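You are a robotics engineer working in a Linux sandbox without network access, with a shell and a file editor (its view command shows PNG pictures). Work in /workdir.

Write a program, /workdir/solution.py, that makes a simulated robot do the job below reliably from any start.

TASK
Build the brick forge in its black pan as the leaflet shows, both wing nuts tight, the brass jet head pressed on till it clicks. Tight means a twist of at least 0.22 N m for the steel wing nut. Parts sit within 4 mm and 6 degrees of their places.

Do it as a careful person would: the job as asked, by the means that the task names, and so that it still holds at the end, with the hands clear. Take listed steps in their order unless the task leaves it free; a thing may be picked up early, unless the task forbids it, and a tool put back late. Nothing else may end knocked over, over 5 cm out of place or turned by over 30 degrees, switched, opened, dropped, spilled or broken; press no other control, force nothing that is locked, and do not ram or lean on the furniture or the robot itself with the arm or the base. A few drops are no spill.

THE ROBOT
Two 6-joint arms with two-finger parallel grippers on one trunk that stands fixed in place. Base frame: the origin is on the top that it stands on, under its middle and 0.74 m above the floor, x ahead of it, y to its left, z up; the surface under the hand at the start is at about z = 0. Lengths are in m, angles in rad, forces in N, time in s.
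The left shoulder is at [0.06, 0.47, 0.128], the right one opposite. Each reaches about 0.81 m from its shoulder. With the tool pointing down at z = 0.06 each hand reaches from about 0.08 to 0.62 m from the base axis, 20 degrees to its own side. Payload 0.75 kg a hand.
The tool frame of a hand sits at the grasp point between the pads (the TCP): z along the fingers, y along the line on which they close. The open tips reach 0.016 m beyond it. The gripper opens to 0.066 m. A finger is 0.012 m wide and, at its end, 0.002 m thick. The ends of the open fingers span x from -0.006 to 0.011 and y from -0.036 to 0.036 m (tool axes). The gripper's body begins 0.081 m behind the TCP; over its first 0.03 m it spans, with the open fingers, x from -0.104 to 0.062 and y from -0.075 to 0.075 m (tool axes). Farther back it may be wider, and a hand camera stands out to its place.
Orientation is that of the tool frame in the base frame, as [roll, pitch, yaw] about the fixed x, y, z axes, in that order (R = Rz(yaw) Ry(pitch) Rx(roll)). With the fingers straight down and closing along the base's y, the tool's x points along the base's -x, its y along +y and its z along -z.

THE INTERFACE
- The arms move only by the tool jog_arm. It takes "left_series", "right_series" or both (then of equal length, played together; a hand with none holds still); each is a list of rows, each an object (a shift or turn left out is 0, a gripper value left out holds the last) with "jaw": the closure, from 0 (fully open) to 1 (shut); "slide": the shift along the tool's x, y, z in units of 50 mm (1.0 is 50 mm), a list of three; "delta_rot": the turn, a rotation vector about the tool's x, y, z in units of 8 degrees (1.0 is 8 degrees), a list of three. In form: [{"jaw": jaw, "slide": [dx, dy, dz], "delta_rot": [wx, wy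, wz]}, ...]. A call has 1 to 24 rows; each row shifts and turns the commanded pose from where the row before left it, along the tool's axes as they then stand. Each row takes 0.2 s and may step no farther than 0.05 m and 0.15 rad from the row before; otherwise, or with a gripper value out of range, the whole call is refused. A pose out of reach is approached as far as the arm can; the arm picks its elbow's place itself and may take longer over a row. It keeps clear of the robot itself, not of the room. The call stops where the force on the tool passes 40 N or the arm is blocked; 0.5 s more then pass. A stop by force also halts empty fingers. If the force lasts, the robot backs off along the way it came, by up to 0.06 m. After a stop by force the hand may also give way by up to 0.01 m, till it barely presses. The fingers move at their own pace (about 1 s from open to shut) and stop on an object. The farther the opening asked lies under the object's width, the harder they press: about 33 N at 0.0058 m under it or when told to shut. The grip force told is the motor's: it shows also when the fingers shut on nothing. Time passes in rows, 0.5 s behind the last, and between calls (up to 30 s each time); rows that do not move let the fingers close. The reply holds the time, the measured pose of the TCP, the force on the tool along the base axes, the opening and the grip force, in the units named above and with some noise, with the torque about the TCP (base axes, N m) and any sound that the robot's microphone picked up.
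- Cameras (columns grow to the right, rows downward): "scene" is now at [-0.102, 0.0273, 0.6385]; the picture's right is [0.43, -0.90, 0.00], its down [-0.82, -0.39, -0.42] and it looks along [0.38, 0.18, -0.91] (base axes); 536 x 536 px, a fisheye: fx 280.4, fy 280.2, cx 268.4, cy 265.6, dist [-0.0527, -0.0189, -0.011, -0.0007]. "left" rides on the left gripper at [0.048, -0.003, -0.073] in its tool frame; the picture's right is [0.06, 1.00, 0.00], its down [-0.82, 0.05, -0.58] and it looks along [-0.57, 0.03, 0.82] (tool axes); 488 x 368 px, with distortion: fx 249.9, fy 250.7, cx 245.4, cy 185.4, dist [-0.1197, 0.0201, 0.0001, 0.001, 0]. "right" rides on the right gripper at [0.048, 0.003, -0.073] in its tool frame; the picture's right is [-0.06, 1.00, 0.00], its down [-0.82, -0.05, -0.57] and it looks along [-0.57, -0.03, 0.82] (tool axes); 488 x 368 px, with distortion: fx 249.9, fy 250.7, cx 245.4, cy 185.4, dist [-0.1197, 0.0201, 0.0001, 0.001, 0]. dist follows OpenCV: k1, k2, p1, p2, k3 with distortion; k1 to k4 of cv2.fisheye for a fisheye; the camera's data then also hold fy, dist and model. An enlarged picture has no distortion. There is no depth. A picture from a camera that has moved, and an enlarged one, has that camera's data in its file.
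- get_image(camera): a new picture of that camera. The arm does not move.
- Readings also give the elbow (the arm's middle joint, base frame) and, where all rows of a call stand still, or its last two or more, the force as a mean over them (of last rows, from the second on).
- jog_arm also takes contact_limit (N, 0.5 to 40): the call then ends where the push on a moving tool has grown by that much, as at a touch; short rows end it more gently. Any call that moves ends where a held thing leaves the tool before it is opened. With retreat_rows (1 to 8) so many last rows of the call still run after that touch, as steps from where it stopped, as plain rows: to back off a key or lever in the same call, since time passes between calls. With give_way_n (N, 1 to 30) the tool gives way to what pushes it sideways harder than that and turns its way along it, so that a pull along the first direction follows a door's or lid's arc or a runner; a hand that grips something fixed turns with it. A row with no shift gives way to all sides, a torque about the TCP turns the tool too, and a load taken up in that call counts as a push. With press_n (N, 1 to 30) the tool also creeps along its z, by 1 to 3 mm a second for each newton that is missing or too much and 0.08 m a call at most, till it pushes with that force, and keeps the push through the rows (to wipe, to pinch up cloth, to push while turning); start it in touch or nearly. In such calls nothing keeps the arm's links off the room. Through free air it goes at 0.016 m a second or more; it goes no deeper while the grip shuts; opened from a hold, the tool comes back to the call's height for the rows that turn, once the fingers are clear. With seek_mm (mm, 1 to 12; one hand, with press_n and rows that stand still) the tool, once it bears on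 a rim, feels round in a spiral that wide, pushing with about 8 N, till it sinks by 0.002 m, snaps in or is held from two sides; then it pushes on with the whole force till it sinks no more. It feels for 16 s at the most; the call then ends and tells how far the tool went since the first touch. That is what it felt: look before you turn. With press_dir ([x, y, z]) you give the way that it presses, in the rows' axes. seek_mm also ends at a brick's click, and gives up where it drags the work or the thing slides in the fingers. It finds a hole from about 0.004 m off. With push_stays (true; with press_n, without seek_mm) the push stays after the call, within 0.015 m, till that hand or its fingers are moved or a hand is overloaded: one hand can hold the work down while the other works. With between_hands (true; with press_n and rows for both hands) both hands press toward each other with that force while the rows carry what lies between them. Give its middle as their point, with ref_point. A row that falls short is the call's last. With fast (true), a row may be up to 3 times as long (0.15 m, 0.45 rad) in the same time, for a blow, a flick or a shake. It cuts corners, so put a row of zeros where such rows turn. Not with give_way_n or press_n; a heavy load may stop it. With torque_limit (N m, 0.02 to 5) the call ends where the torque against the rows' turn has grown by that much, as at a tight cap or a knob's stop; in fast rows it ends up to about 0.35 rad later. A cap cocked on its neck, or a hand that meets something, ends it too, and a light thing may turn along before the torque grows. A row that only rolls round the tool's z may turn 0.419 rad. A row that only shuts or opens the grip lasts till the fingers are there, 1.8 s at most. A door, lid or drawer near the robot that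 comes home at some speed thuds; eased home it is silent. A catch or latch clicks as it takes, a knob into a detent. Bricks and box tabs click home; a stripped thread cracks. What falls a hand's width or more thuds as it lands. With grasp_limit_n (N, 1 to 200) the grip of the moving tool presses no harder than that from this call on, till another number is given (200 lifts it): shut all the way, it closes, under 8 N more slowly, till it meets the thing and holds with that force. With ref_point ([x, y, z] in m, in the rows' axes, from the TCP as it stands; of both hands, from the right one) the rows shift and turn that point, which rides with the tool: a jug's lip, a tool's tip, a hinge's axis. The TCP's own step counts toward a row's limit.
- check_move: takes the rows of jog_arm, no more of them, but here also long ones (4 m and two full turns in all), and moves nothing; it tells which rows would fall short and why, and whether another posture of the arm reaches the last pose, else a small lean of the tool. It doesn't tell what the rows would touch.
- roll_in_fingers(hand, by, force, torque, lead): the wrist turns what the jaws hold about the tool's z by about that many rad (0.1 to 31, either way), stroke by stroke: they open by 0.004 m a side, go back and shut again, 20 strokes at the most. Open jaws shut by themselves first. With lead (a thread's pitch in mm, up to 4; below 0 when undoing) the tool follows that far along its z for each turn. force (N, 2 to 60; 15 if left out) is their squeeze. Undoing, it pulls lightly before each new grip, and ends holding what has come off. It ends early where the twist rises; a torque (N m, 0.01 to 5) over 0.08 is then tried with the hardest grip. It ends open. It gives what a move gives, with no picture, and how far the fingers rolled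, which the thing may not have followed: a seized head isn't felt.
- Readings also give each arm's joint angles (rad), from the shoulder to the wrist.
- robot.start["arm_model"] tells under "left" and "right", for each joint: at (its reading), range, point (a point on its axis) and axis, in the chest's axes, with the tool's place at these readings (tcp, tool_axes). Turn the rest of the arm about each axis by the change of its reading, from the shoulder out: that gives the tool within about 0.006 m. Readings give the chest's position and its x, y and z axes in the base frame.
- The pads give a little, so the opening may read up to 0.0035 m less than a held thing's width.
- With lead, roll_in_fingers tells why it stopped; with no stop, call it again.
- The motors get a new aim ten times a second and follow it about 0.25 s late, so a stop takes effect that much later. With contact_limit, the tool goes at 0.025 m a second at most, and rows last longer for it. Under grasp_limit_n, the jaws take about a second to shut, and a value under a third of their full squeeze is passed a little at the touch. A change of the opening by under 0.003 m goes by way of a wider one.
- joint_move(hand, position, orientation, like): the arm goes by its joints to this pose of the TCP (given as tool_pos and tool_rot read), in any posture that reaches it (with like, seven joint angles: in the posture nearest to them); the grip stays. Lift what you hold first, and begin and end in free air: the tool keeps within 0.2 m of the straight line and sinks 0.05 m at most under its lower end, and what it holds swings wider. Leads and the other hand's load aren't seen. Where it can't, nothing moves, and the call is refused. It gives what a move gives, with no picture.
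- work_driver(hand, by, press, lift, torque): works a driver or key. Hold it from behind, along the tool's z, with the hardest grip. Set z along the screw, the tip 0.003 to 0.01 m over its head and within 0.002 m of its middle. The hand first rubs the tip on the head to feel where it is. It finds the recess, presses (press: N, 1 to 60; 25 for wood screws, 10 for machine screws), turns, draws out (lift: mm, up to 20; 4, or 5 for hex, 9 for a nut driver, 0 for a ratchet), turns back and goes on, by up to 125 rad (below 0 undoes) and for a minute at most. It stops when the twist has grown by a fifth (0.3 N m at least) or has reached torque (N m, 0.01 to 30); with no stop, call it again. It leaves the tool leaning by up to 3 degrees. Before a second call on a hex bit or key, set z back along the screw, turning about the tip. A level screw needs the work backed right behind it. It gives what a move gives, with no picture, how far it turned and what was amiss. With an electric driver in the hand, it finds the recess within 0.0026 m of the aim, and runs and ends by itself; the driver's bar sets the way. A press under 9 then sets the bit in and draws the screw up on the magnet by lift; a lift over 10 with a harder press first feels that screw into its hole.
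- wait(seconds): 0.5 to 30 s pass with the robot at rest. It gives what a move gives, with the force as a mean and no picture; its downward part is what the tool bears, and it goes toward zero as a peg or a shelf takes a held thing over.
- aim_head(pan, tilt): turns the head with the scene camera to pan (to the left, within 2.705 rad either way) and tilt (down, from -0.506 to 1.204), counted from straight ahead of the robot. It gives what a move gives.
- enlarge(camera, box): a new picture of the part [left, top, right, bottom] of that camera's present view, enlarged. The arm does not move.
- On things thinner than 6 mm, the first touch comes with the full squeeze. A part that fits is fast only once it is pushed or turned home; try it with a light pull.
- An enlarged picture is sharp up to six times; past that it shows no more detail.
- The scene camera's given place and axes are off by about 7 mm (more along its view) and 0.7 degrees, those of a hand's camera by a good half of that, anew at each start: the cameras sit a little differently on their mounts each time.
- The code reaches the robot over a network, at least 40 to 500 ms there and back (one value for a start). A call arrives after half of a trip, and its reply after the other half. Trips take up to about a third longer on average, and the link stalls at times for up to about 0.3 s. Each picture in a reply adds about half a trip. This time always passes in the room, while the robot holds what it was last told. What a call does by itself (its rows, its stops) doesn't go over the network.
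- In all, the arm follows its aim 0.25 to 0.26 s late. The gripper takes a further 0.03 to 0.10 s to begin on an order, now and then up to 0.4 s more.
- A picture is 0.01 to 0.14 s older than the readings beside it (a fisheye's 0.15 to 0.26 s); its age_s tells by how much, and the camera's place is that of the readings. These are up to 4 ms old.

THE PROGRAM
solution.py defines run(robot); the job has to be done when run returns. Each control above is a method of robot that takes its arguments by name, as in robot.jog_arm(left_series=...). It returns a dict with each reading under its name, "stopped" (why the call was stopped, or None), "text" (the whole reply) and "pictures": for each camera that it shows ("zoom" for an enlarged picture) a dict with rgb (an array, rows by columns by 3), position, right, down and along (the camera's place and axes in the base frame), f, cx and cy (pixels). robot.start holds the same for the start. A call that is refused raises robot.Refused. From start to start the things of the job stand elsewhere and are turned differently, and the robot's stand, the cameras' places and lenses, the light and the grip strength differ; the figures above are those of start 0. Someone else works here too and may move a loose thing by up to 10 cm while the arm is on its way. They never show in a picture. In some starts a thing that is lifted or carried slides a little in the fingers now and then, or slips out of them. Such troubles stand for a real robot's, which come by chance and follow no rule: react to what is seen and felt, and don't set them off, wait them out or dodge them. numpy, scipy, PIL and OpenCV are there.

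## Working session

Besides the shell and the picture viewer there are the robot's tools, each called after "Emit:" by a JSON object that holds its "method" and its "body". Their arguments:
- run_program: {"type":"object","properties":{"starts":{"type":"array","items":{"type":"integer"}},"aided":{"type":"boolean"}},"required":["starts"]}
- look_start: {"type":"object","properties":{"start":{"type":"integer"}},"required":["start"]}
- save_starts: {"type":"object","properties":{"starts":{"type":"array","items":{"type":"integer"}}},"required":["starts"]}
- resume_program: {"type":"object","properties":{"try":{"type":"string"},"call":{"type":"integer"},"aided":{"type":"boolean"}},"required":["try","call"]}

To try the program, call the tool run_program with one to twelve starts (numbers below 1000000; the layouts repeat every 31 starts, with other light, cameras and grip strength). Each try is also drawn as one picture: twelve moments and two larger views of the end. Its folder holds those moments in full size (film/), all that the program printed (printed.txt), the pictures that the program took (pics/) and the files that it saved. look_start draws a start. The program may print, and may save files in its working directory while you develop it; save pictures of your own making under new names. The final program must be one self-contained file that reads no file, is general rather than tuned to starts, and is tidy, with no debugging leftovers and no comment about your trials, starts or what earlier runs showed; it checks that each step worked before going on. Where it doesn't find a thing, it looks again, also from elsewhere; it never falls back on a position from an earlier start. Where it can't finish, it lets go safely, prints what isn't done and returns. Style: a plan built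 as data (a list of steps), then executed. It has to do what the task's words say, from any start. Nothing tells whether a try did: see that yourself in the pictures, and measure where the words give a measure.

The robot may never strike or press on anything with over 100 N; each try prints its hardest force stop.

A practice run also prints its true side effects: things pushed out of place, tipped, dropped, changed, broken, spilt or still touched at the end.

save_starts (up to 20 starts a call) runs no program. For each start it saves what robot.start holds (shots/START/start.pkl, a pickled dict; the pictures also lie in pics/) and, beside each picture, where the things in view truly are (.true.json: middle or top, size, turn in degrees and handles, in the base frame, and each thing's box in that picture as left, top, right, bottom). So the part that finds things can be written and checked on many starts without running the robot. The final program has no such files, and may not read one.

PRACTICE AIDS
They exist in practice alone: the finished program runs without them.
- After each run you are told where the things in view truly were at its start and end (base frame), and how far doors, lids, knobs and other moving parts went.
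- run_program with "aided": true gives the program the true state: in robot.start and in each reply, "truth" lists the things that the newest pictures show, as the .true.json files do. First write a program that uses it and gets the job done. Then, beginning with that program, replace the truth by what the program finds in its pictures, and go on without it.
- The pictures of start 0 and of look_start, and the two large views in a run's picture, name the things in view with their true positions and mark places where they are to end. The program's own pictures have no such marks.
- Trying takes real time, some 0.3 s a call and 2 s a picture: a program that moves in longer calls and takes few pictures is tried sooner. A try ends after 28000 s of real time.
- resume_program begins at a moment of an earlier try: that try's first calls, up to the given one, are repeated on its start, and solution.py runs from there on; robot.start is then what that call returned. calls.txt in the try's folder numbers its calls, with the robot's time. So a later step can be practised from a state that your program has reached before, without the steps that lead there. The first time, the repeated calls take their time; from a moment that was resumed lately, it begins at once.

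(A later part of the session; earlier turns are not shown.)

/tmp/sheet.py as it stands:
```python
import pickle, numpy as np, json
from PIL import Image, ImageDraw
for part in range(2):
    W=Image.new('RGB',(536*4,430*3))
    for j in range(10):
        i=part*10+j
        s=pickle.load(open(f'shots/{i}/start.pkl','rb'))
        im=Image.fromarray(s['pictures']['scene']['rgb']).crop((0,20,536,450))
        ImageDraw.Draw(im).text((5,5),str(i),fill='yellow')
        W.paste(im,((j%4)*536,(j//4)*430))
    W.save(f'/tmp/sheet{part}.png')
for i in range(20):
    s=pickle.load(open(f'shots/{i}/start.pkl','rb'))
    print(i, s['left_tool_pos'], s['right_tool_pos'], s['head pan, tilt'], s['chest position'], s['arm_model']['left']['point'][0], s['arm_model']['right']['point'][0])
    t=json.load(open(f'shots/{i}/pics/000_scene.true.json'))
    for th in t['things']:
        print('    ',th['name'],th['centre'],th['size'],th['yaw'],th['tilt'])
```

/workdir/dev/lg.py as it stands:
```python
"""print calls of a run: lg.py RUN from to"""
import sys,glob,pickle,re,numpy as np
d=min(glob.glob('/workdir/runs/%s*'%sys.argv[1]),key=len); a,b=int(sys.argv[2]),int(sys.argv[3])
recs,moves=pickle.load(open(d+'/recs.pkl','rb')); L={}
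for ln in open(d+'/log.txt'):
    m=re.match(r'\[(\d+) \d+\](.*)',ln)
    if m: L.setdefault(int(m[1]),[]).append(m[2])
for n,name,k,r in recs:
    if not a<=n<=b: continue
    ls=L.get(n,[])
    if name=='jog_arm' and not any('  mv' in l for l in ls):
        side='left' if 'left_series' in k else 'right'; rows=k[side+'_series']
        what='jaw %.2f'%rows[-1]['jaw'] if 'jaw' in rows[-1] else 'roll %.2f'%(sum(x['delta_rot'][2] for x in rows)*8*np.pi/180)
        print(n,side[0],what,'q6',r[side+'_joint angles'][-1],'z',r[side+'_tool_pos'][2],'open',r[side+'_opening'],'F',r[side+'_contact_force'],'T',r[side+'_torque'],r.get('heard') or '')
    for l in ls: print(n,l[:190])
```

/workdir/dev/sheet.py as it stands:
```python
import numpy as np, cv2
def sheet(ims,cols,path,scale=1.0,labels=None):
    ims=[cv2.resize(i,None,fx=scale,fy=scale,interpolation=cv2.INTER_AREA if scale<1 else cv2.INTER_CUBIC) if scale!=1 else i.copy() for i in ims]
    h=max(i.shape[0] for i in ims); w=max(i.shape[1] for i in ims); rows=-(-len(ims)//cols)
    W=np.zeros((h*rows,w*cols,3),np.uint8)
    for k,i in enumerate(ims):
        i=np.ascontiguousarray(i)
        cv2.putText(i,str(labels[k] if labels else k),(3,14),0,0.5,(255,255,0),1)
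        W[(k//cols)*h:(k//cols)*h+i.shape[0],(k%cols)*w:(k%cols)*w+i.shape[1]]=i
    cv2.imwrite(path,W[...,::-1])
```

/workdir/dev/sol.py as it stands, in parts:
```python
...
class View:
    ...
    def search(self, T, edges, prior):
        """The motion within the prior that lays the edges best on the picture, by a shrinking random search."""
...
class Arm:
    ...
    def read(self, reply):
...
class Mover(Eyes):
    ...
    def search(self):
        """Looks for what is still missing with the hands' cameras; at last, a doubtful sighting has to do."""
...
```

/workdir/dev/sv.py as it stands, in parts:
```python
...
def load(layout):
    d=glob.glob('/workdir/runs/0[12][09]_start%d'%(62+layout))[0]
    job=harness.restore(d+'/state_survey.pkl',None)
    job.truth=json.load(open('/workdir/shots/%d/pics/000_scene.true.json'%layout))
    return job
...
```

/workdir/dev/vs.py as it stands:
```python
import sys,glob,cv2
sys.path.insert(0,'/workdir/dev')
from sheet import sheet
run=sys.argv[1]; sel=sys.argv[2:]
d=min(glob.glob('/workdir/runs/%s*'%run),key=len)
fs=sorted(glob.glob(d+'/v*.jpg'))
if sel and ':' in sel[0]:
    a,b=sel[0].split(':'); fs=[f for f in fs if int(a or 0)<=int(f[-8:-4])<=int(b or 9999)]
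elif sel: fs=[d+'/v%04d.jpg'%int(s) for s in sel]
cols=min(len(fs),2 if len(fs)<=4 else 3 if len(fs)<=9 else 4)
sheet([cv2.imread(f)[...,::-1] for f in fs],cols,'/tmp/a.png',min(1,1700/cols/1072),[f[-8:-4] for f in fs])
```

View /tmp/a.png

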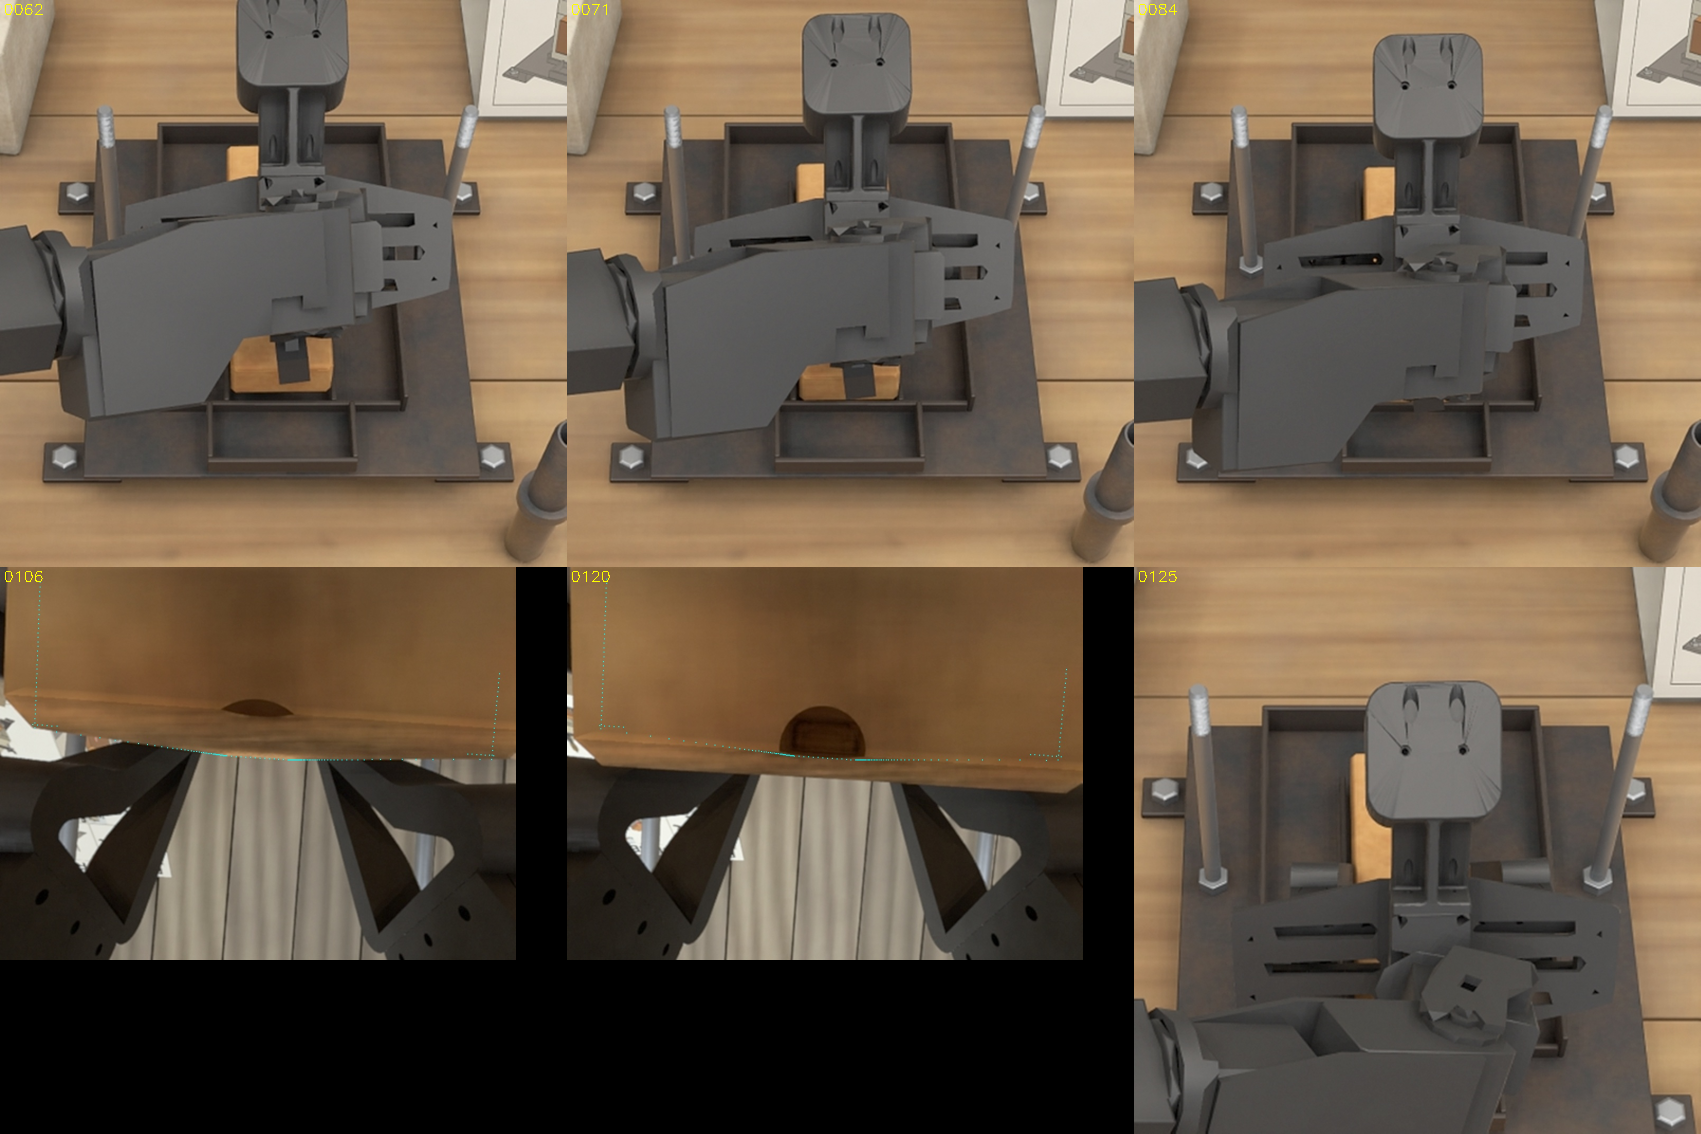

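```bash
cd /workdir; cat > dev/st1.py <<'E'
import glob,re,sys,collections,numpy as np
rows=collections.defaultdict(list)
for d in sorted(glob.glob('/workdir/runs/0[34]*')):
    if int(d.split('/')[-1][:3])<int(sys.argv[1]): continue
    try: L=open(d+'/log.txt').read().split('\n')
    except: continue
    step=None;n=0;tr=0;piv=[]
    for l in L:
        if ' STEP ' in l: step=l.split('STEP ')[1];n=0;tr=0;piv=[]
        if l.rstrip().endswith('contact'): n+=1
        if 'PRINT' in l: tr+=1
        if 'PICK' in l: n=0
        m=re.search(r'OFFSET ([a-z ]+) (\[.*?\]) (\[.*?\])',l)
        if m and step and 'nut' not in step: rows[step].append((d.split('/')[-1],n,tr,eval(m[2]),eval(m[3])))
for s,r in rows.items():
    print(s,len(r),'contacts',sorted(collections.Counter(x[1] for x in r).items()))
    a=np.array([x[3]+x[4] for x in r]); print('   mean',a.mean(0).round(1),'sd',a.std(0).round(1),'max',np.abs(a).max(0))
    print('   many:',[(x[0],x[1]) for x in r if x[1]>4 and 'door' not in s and 'jet' not in s])
    print('   tilted:',[(x[0],x[3][2],x[4][:2]) for x in r if np.hypot(*x[4][:2])>1.8 and 'door' not in s and 'jet' not in s and 'tube' not in s])
E
python dev/st1.py 36; python dev/lg.py 046_start214 30 140 | grep -E "PICK|PRINT|look (left|right) \| tile|contact|jaw" | cut -c1-170
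```

```text
lay the hearth tile 36 contacts [(1, 29), (2, 5), (3, 1), (11, 1)]
   mean [-0.  -0.  -0.4 -0.   0.1  0. ] sd [1.  0.5 0.4 0.4 0.6 0.1] max [3.  1.1 1.4 2.  3.1 0.4]
   many: [('046_start222', 11)]
   tilted: [('046_start212', -0.2, [-2.0, -0.2]), ('046_start222', 1.4, [-0.4, 3.1])]
stand the back wall 35 contacts [(1, 30), (2, 2), (3, 3)]
   mean [-0.  -0.3 -0.8 -0.6 -0.   0.1] sd [0.6 0.8 0.3 0.7 0.1 0.2] max [1.4 2.  1.3 1.3 0.2 0.4]
   many: []
   tilted: []
stand the right wall 35 contacts [(1, 34), (3, 1)]
   mean [-0.1  0.2 -0.5 -0.1 -0.1  0.1] sd [1.1 0.6 0.4 0.4 0.9 0.2] max [2.6 1.3 1.4 0.9 1.7 0.5]
   many: []
   tilted: []
stand the left wall 34 contacts [(1, 33), (2, 1)]
   mean [ 0.1  0.1 -0.5 -0.2 -0.1  0. ] sd [0.9 0.8 0.3 0.6 0.3 0.2] max [2.2 1.6 1.2 1.1 0.5 0.6]
   many: []
   tilted: []
lay the roof on 34 contacts [(1, 16), (2, 10), (3, 1), (4, 3), (6, 2), (11, 1), (13, 1)]
   mean [ 0.3  0.2  0.4  0.2 -0.1  0. ] sd [0.8 0.8 0.5 0.4 0.6 0.2] max [1.6 1.4 1.3 1.  1.4 0.5]
   many: [('038_start52', 6), ('039_start133', 11), ('044_start201', 13), ('046_start220', 6)]
   tilted: []
put the burner tube in 32 contacts [(1, 23), (2, 9)]
   mean [-0.2 -0.1  0.7 -0.  -0.2  0. ] sd [0.5 0.7 1.  0.4 0.4 0. ] max [1.3 2.1 4.7 0.7 0.9 0. ]
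   many: []
   tilted: []
press the jet head on 31 contacts [(2, 3), (3, 5), (4, 11), (5, 9), (6, 2), (7, 1)]
   mean [ 0.1  0.3  0.4  0.4 -0.3  0. ] sd [0.9 1.2 0.5 1.2 1.  0. ] max [2.2 2.6 1.6 2.2 2.1 0. ]
   many: []
   tilted: []
stand the door in its slot 34 contacts [(4, 19), (5, 3), (6, 11), (15, 1)]
   mean [ 0.1  0.2 -0.3 -0.1  0.   0. ] sd [0.5 1.1 1.4 0.7 0.5 0.5] max [1.1 2.2 2.9 1.7 1.2 1.4]
   many: []
   tilted: []
30  PICK tile left cost 1.3 lean -20 open 0.066 at [0.341, 0.206, 0.0] 134
31 l jaw 0.00 q6 1.344 z 0.1988 open 0.0658 F [-0.5, 0.0, -1.0] T [0.1, 0.02, 0.03] 
35  look left | tile 0.76/130 [-1.4, -0.7, -0.8, 0.1, 0.1, 0.1]  TRUE d[3, -2, -1] tilt 0/0
38  look left | tile 0.96/124   TRUE d[3, -2, -1] tilt 0/0
41  look left | tile 0.74/139   TRUE d[3, -2, -1] tilt 0/0
42 l jaw 1.00 q6 -0.105 z 0.0278 open 0.0516 F [1.6, -1.9, 1.8] T [0.28, 0.27, -0.01] 
44  PRINT lay the hearth tile: the left arm was stopped in row 4 (left hand): the held thing left the tool; the commanded pose is now the measured one
46 l jaw 0.88 q6 -0.096 z 0.0459 open 0.0079 F [0.5, -0.1, 0.9] T [0.07, 0.13, -0.03] 
58  PICK tile left cost 1.5 lean 15 open 0.066 at [0.34, 0.207, 0.0] 134
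59 l jaw 0.00 q6 -0.016 z 0.3176 open 0.0659 F [-0.8, -0.9, -0.8] T [0.02, -0.09, 0.04] 
63  look left | tile 0.88/175 [-0.8, 0.0, -1.4, 0.1, 0.2, 0.3]  TRUE d[2, -1, -1] tilt 0/0
66  look left | tile 0.93/175   TRUE d[2, -1, -1] tilt 0/0
69  look left | tile 0.59/166   TRUE d[2, -1, -1] tilt 0/0
70 l jaw 1.00 q6 -0.052 z 0.0262 open 0.0518 F [1.7, -0.7, 0.6] T [0.14, 0.15, 0.02] 
74  look left | tile 0.69/165 [1.5, -0.5, -0.0, -0.3, 1.5, 0.2]  TRUE d[1, 0, 0] tilt 0/1
74  look left | tile 0.61/165 [0.2, -1.2, 0.3, -0.0, 0.5, -0.1]  TRUE d[2, -2, 0] tilt 0/1
75  PRINT lay the hearth tile: the left arm was stopped in row 6 (left hand): the held thing left the tool; the commanded pose is now the measured one
77 l jaw 0.88 q6 -0.059 z 0.1509 open 0.0081 F [0.8, -0.1, 1.4] T [0.11, 0.08, 0.03] 
89  PICK tile left cost 1.5 lean -20 open 0.066 at [0.338, 0.208, 0.0] 133
90 l jaw 0.00 q6 -0.016 z 0.3171 open 0.0658 F [0.7, -0.3, 0.2] T [0.01, 0.02, 0.05] 
94  look left | tile 0.95/132 [-1.6, -0.2, 0.1, -0.0, -0.1, 0.2]  TRUE d[3, -2, -1] tilt 0/0
97  look left | tile 0.95/123   TRUE d[2, -2, -1] tilt 0/0
99  look left | tile 0.74/140   TRUE d[2, -2, -1] tilt 0/0
100 l jaw 1.00 q6 -0.12 z 0.0293 open 0.0516 F [-0.7, 0.2, 3.1] T [0.25, 0.34, -0.04] 
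104  look left | tile 0.64/137 [3.1, -0.3, 0.2, 0.1, 1.0, 0.2]  TRUE d[0, 0, 0] tilt 0/1
104  look left | tile 0.64/139   TRUE d[2, -2, -1] tilt 0/0
108  PRINT lay the hearth tile: the tile does not sit in the hand as it did
110 l jaw 0.88 q6 1.15 z 0.0901 open 0.0 F [-2.7, 3.4, -0.7] T [-0.03, 0.0, -0.01] 
123  PICK tile left cost 1.6 lean 34 open 0.066 at [0.376, -0.002, 0.025] -0
124 l jaw 0.00 q6 -0.023 z 0.318 open 0.0656 F [0.7, -0.3, 0.5] T [0.01, -0.01, 0.03] 
129  look left | tile 0.99/220 [-1.9, -0.1, 2.7, 0.3, -0.0, 0.1]  TRUE d[2, -2, -1] tilt 0/0
132  look left | tile 0.99/220   TRUE d[2, -2, -1] tilt 0/0
137  look left | tile 0.96/211   TRUE d[2, -2, -1] tilt 0/0
138 l jaw 1.00 q6 -1.714 z 0.0603 open 0.0515 F [-0.5, 1.4, 0.1] T [0.11, -0.11, 0.12] 
```

```bash
cd /workdir; for d in runs/0[2-4]*; do f=$d/printed.txt; [ -f $d/log.txt ] && f=$d/log.txt; n=$(grep -cE "left the tool|does not sit in the hand" $f 2>/dev/null); [ "$n" != "0" -a -n "$n" ] && echo "$d: $(grep -E "left the tool|does not sit in the hand" $f | sed -E 's/.*PRINT //; s/: the (left|right) arm.*left the tool.*/ OUT/; s/: the .* does not sit.*/ SIT/' | awk '{print $(NF-2),$(NF-1),$NF}' | tr '\n' ';')"; done | tail -70; sed -n 1,175p src/p3*.py
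```

```text
runs/024_start1: the measured one;wing nut OUT;
runs/024_start13: back wall SIT;back wall SIT;back wall SIT;back wall SIT;back wall SIT;back wall SIT;not clear SIT;
runs/024_start2: the measured one;hearth tile OUT;
runs/024_start3: the measured one;right wall OUT;
runs/026_start1: the measured one;wing nut OUT;
runs/026_start15: the measured one;roof on OUT;
runs/026_start5: the measured one;roof on OUT;wing nut SIT;
runs/026_start8: the measured one;right wall OUT;roof on SIT;
runs/026_start9: right wall SIT;
runs/027_start10: the measured one;wing nut OUT;
runs/027_start13: the measured one;its slot OUT;
runs/030_start48: hearth tile OUT;
runs/032_start105: the measured one;left wall OUT;
runs/032_start111: right wall SIT;right wall SIT;right wall SIT;
runs/032_start93: the measured one;roof on OUT;
runs/032_start95: the measured one;hearth tile OUT;the measured one;hearth tile OUT;hearth tile SIT;hearth tile SIT;hearth tile SIT;the measured one;hearth tile OUT;
runs/038_start52: the measured one;wing nut OUT;
runs/038_start60: right wall SIT;the measured one;head on OUT;
runs/038_start61: the measured one;wing nut OUT;
runs/039_start133: the measured one;left wall OUT;
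runs/039_start137: the measured one;its slot OUT;
runs/039_start138: the pan SIT;
runs/039_start141: the measured one;head on OUT;the measured one;its slot OUT;
runs/039_start143: hearth tile SIT;the measured one;
runs/039_start88: the measured one;its slot OUT;
runs/039_start92: wing nut SIT;
runs/043_start207: wing nut OUT;
runs/043_start208: right wall OUT;
runs/043_start210: hearth tile OUT;tube in OUT;
runs/044_start203: the measured one;left wall OUT;
runs/046_start214: the measured one;hearth tile OUT;the measured one;hearth tile OUT;hearth tile SIT;the measured one;the measured one;head on OUT;
runs/046_start222: hearth tile SIT;
# ---------------------------------------------------------------- arms

UPPER_ARM, FOREARM, HAND = np.array([0.06, 0, 0.3]), 0.3, 0.2
LIMITS = np.array([[-3.0, -1.7, 0.45, -1.8, 0.25, -2.98], [3.0, 1.15, 3.0, 1.8, 2.14, 2.98]])
JOINT_AXES = np.array([Z, Y, Y, Z, Y, Z])
LINKS = np.array([0 * Z, UPPER_ARM, 0 * Z, FOREARM * Z, 0 * Z, HAND * Z])
SHORT = 'short of reach'
STRENGTH = 10.8     # N m of weight that a shoulder can still raise; more it can only hold or let down


def forward(side, q):
    """Frames of the six joints and of the tool for joint angles q (one set or a stack)."""
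    frames, T = [], pose(p=SHOULDERS[side])
    for axis, link, angle in zip(JOINT_AXES, LINKS, np.moveaxis(q, -1, 0)):
        frames.append(T @ turn(axis, angle))
        T = frames[-1] @ pose(p=link)
    return frames + [T]


def backward(side, T):
    """Joint angles for tool poses; out of reach, the elbow comes out straight and so beyond LIMITS."""
    wrist = T[..., :3, 3] - HAND * T[..., :3, 2] - SHOULDERS[side]
    waist = np.arctan2(wrist[..., 1], wrist[..., 0])
    d, upper = np.linalg.norm(wrist, axis=-1), np.linalg.norm(UPPER_ARM)
    slope = np.arccos(wrist[..., 2] / d)
    shoulder = slope - np.arccos(np.clip((upper ** 2 + d ** 2 - FOREARM ** 2) / (2 * upper * d), -1, 1))
    forearm = slope + np.arccos(np.clip((FOREARM ** 2 + d ** 2 - upper ** 2) / (2 * FOREARM * d), -1, 1))
    shoulder = shoulder - np.arctan2(UPPER_ARM[0], UPPER_ARM[2])
    R = (inv(turn(Z, waist) @ turn(Y, forearm)) @ T)[..., :3, :3]
    return np.stack([waist, shoulder, forearm - shoulder, np.arctan2(R[..., 1, 2], R[..., 0, 2]),
                     np.arccos(np.clip(R[..., 2, 2], -1, 1)), np.arctan2(R[..., 2, 1], -R[..., 2, 0])], -1)


def screws(frames, about):
    """Shift of the point about, and turn, for a unit turn of each joint (one column each)."""
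    axes = np.array([frame[:3, :3] @ axis for frame, axis in zip(frames, JOINT_AXES)])
    return np.vstack([np.cross(axes, about - np.array(frames)[:6, :3, 3]).T, axes.T])


def gravity(side, q, load):
    """Torque of the weight about each joint (N m)."""
    f = forward(side, q)
    p = [frame[..., :3, 3] for frame in f]
    masses = ((1, 0.8, 0.35 * p[1] + 0.65 * p[2]), (2, 0.75, (p[2] + p[4]) / 2), (4, 0.75, 0.55 * p[4] + 0.45 * p[6]), (5, load, p[6]))
    return np.stack([sum((np.cross(at - p[j], -9.81 * mass * Z) * (f[j][..., :3, :3] @ JOINT_AXES[j])).sum(-1)
                         for link, mass, at in masses if link >= j) for j in range(6)], -1)


def strain(side, q, load):
    """Cost of holding a load at the joint angles q: it rises steeply near the shoulder's strength."""
    spare = STRENGTH - gravity(side, q, load)[..., 1]
    return 0.4 * np.maximum(0.8 - spare, 0) + 5 * np.maximum(0.2 - spare, 0)


class Arm:
    """Moves one arm by its joints, making up for their sag and for the dead band of their friction."""

    SAG = np.array([0, -0.16, -0.15, -0.65, -0.45, 0]) * DEG        # per N m
    BAND = np.array([0.14, 0.12, 0.12, 0.08, 0.2, 0.13]) * DEG
    BAND_PER_LOAD = np.array([0, 0.09, 0.065, 0, 0, 0]) * DEG       # per N m
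    GRAIN = np.array([4, 4, 6, 12, 10, 18]) * 1e-4                  # smaller errors are lost in the readings
    TRUST = np.array([8, 8, 8, 0.7, 0.7, 0.7])                      # in the tool's readings against the joints'
    SENSE = dict(left=np.array([-1, 1, 1, -1, 1, -1]), right=np.ones(6))

    def __init__(self, robot, side):
        self.robot, self.side, self.load, self.clicked = robot, side, 0.0, False
        self.read(robot.start)
        self.command, self.way, self.bias, self.synced = self.q.copy(), np.zeros(6), np.zeros(6), False

    def read(self, reply):
        def get(name):
            return np.array(reply[f'{self.side}_{name}'])

        q = get('joint angles')[[0, 1, 3, 4, 5, 6]] * self.SENSE[self.side]
        frames, told = forward(self.side, q), Rotation.from_euler('xyz', get('tool_rot')).as_matrix()
        miss = np.r_[get('tool_pos') - frames[-1][:3, 3], rotvec(told @ frames[-1][:3, :3].T)]
        J = screws(frames, get('tool_pos')) * self.TRUST[:, None]
        self.q = q + np.linalg.solve(J.T @ J + np.eye(6), J.T @ (self.TRUST * miss))
        self.opening, self.force, self.torque = float(get('opening')), get('contact_force'), get('torque')
        self.reply, self.clicked = reply, self.clicked or any(word in str(reply.get('heard')) for word in ('snap', 'click'))

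    def rest(self, seconds=0.5):
        self.read(self.robot.wait(seconds=seconds))

    def lag(self, q, way):
        """How far the command has to lie beyond q for joints that move the given way."""
        torque = gravity(self.side, q, self.load)
        return self.SAG * torque + way * (self.BAND + self.BAND_PER_LOAD * np.abs(torque))

    def rows(self, commands):
        Ts = forward(self.side, commands)[-1]
        return [dict(slide=(step[:3] / 0.05).tolist(), delta_rot=(step[3:] / (8 * DEG)).tolist())
                for step in map(untwist, inv(Ts[:-1]) @ Ts[1:])]

    def rows_to(self, commands):
        """The rows, 0.2 s each, that take the command through these joint angles."""
        rows = []
        for command in commands:
            ends = forward(self.side, np.array([self.command, command]))[-1]
            step = untwist(inv(ends[0]) @ ends[1])
            pieces = int(max(np.linalg.norm(step[:3]) / 0.044, np.linalg.norm(step[3:]) / 0.135)) + 1
            rows += self.rows(np.linspace(self.command, command, pieces + 1))
            self.command = command
        return rows

    def rows_to_hold(self):
        """Rows that take the command back to the middle of the dead band, so that shaking does not move the joints on."""
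        surplus, self.way = self.lag(self.q, self.way) - self.lag(self.q, 0), np.zeros(6)
        return self.rows_to([self.command - surplus]) if surplus.any() else []

    def jog(self, rows, **options):
        """Plays rows; returns why they stopped early, or None.  After a stop, the robot's command can only be guessed."""
        for first in range(0, len(rows), 24):
            try:
                self.read(self.robot.jog_arm(**{f'{self.side}_series': rows[first:first + 24]}, **options))
                stopped = self.reply['stopped'] or (SHORT if 'out of reach' in self.reply['text'] else None)
            except self.robot.Refused as refusal:
                stopped = f'refused ({refusal})'
            if stopped:
                self.command, self.way, self.bias, self.synced = self.q + self.lag(self.q, 0), np.zeros(6), np.zeros(6), False
                return stopped
        return None

    def barred(self, via, qs):
        """Whether the robot's guard of its own body would keep the arm from going by way of via through the joint angles qs."""
        via = np.r_[via[:5], qs[0, 5]]
        qs = np.vstack([np.linspace(self.q, via, 7)[1:], np.linspace(via, qs[0], 8)[1:-1], qs])
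        rows = self.rows(np.vstack([self.command, qs + self.lag(qs, 0)]))
        return 'meet the robot' in self.robot.check_move(**{f'{self.side}_series': rows})['text']

    def sync(self):
        """Makes the guessed command the robot's own.  The hand has to be in free air."""
        if not self.synced:
            self.command, self.bias, self.synced = self.q + self.lag(self.q, self.way), np.zeros(6), True
            T = forward(self.side, self.command)[-1]
            self.read(self.robot.joint_move(hand=self.side, position=T[:3, 3].tolist(),
                                            orientation=Rotation.from_matrix(T[:3, :3]).as_euler('xyz').tolist(),
                                            like=list(self.reply[f'{self.side}_joint angles'])))

    def roll(self, angle, step=0.4, **options):
        """Turns the last joint alone; above zero it tightens."""
        rows, count = self.rows_to_hold(), int(abs(angle) / step) + 1
        self.command = self.command + np.r_[np.zeros(5), angle]
        return self.jog(rows + [dict(delta_rot=[0, 0, float(angle / count / (8 * DEG))])] * count, **options)

    def follow(self, qs, free=True):
        """Leads the joints through qs.  In free air, what they then fall short by corrects the next move."""
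        start, aim, aims, ways = self.q, self.q, [], []
        for q in qs:
            moves = np.abs(q - aim) > self.GRAIN
            self.way, aim = np.where(moves, np.sign(q - aim), self.way), np.where(moves, q, aim)
            aims.append(aim)
            ways.append(self.way)
        lags = self.lag(np.array(aims), np.array(ways))
        biases = self.bias * np.exp(-np.abs(aims - start)[:, :5].max(1, keepdims=True) / 0.5)
        stopped = self.jog(self.rows_to(aims + lags + biases))
        if free and not stopped:
            self.bias = (biases[-1] + (0.8 if np.abs(aim - start).max() > 0.15 else 0.55) * (aim - self.q)).clip(-2 * DEG, 2 * DEG)
            self.bias[1] = max(self.bias[1], -0.5 * DEG if self.overloaded() else -1.2 * DEG)
            ends = forward(self.side, np.array([aim, self.q]))[-1][:, :3, 3]
            self.synced &= np.linalg.norm(ends[0] - ends[1]) < 0.011     # the robot's guard cuts rows short without a word
        return stopped

    def overloaded(self):
        return gravity(self.side, self.q, self.load)[1] > STRENGTH

    def unload(self):
        """Stops bearing or pressing on what the hand holds, so that the hand stays where it is when it opens."""
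        self.load, self.way = 0.0, np.zeros(6)
        self.jog(self.rows_to([self.q + self.lag(self.q, 0) + self.bias]))

    def grip(self, opening):
        self.jog(self.rows_to_hold() + [dict(jaw=float(np.clip(1 - opening / OPEN, 0, 1)))])
```

```bash
cd /workdir; python dev/lg.py 046_start214 41 47 | cut -c1-200;  python dev/lg.py 046_start214 70 77 | cut -c1-200; python dev/lg.py 046_start214 100 110 | cut -c1-200; cd dev; python vs.py 046_start214 41 69 74 99 104 106; python - <<'E'
import pickle,glob
for d in sorted(glob.glob('/workdir/runs/046*')):
    recs,_=pickle.load(open(d+'/recs.pkl','rb'))
    print(d[-8:],[max(r.get(s+'_gripper_force',0) for n,_,k,r in recs if r) for s in ('left','right')])
E
```

```text
41  look left | tile 0.74/139   TRUE d[3, -2, -1] tilt 0/0
42 l jaw 1.00 q6 -0.105 z 0.0278 open 0.0516 F [1.6, -1.9, 1.8] T [0.28, 0.27, -0.01] 
44  STOPPED stopped in row 4 (left hand): the held thing left the tool; the commanded pose is now the measured one
44    mv left 4 err [-1.2, 0.7, -2.4, 0.2, 0.4, -0.1] F [-2.1, 0.9, 0.2] 
44  PRINT lay the hearth tile: the left arm was stopped in row 4 (left hand): the held thing left the tool; the commanded pose is now the measured one
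46 l jaw 0.88 q6 -0.096 z 0.0459 open 0.0079 F [0.5, -0.1, 0.9] T [0.07, 0.13, -0.03] 
47    mv left 6 err [0.6, -0.4, 2.5, -0.2, -0.3, -0.1] F [2.2, -2.0, -2.1] 
70 l jaw 1.00 q6 -0.052 z 0.0262 open 0.0518 F [1.7, -0.7, 0.6] T [0.14, 0.15, 0.02] 
72    mv left 4 err [0.3, -0.5, 3.0, -0.3, -0.4, 0.0] F [0.7, -0.4, -8.0] 
74  look left | pan 0.58/55  
74  look scene | pan 0.83/97  
74  look left | tile 0.69/165 [1.5, -0.5, -0.0, -0.3, 1.5, 0.2]  TRUE d[1, 0, 0] tilt 0/1
74  look scene | tile 0.57/141 [-1.8, -0.2, -0.0, -0.1, -1.3, -0.2]  TRUE d[2, -2, 0] tilt 0/0
74  look scene | tile 0.62/140   TRUE d[1, -2, 0] tilt 0/2
74  look left | tile 0.61/165 [0.2, -1.2, 0.3, -0.0, 0.5, -0.1]  TRUE d[2, -2, 0] tilt 0/1
75  STOPPED stopped in row 6 (left hand): the held thing left the tool; the commanded pose is now the measured one
75    mv left 6 err [-0.7, 0.5, 3.5, 0.6, 0.5, 0.2] F [1.2, 0.1, 2.2] 
75  PRINT lay the hearth tile: the left arm was stopped in row 6 (left hand): the held thing left the tool; the commanded pose is now the measured one
77 l jaw 0.88 q6 -0.059 z 0.1509 open 0.0081 F [0.8, -0.1, 1.4] T [0.11, 0.08, 0.03] 
100 l jaw 1.00 q6 -0.12 z 0.0293 open 0.0516 F [-0.7, 0.2, 3.1] T [0.25, 0.34, -0.04] 
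102    mv left 4 err [0.8, 0.1, 2.2, 0.1, -0.0, 0.1] F [0.1, 0.8, -7.9] 
104  look left | pan 0.66/95  
104  look scene | pan 0.79/121  
104  look left | tile 0.64/137 [3.1, -0.3, 0.2, 0.1, 1.0, 0.2]  TRUE d[0, 0, 0] tilt 0/1
104  look scene | tile 0.60/156 [-2.5, 0.0, -0.7, -0.3, -0.9, -0.3]  TRUE d[1, -2, -1] tilt 0/0
104  look scene | tile 0.57/156   TRUE d[2, -2, -1] tilt 0/0
104  look left | tile 0.64/139   TRUE d[2, -2, -1] tilt 0/0
105    mv left 6 err [-0.0, -0.3, 1.5, -0.1, -0.1, 0.2] F [1.0, -0.7, -6.6] 
106 l roll -0.80 q6 1.002 z 0.2114 open 0.0516 F [-4.5, 8.4, -7.6] T [-0.11, -0.02, -0.09] 
107    mv left 26 err [2.7, 0.9, 1.4, -0.1, -0.1, 0.3] F [-4.2, 8.9, -6.4] 
108    mv left 6 err [-2.4, -0.9, -4.1, 0.3, 0.4, -0.3] F [0.4, -0.9, 2.1] 
108  PRINT lay the hearth tile: the tile does not sit in the hand as it did
110 l jaw 0.88 q6 1.15 z 0.0901 open 0.0 F [-2.7, 3.4, -0.7] T [-0.03, 0.0, -0.01] 
110  STOPPED stopped in row 1 (left hand): the held thing left the tool; the commanded pose is now the measured one
start212 [34.0, 33.9]
start213 [31.9, 31.7]
start214 [33.8, 33.7]
start215 [25.8, 25.5]
start216 [33.8, 34.1]
start217 [33.6, 33.7]
start218 [24.9, 24.8]
start220 [33.8, 33.7]
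start221 [32.8, 32.8]
start222 [33.8, 33.9]
start223 [33.8, 33.8]
start234 [34.1, 33.8][ WARN:0@0.021] global loadsave.cpp:275 findDecoder imread_('/workdir/runs/046_start214/v0106.jpg'): can't open/read file: check file path/integrity
Traceback (most recent call last):
  File "/workdir/dev/vs.py", line 11, in <module>
    sheet([cv2.imread(f)[...,::-1] for f in fs],cols,'/tmp/a.png',min(1,1700/cols/1072),[f[-8:-4] for f in fs])
           ~~~~~~~~~~~~~^^^^^^^^^^
TypeError: 'NoneType' object is not subscriptable
```

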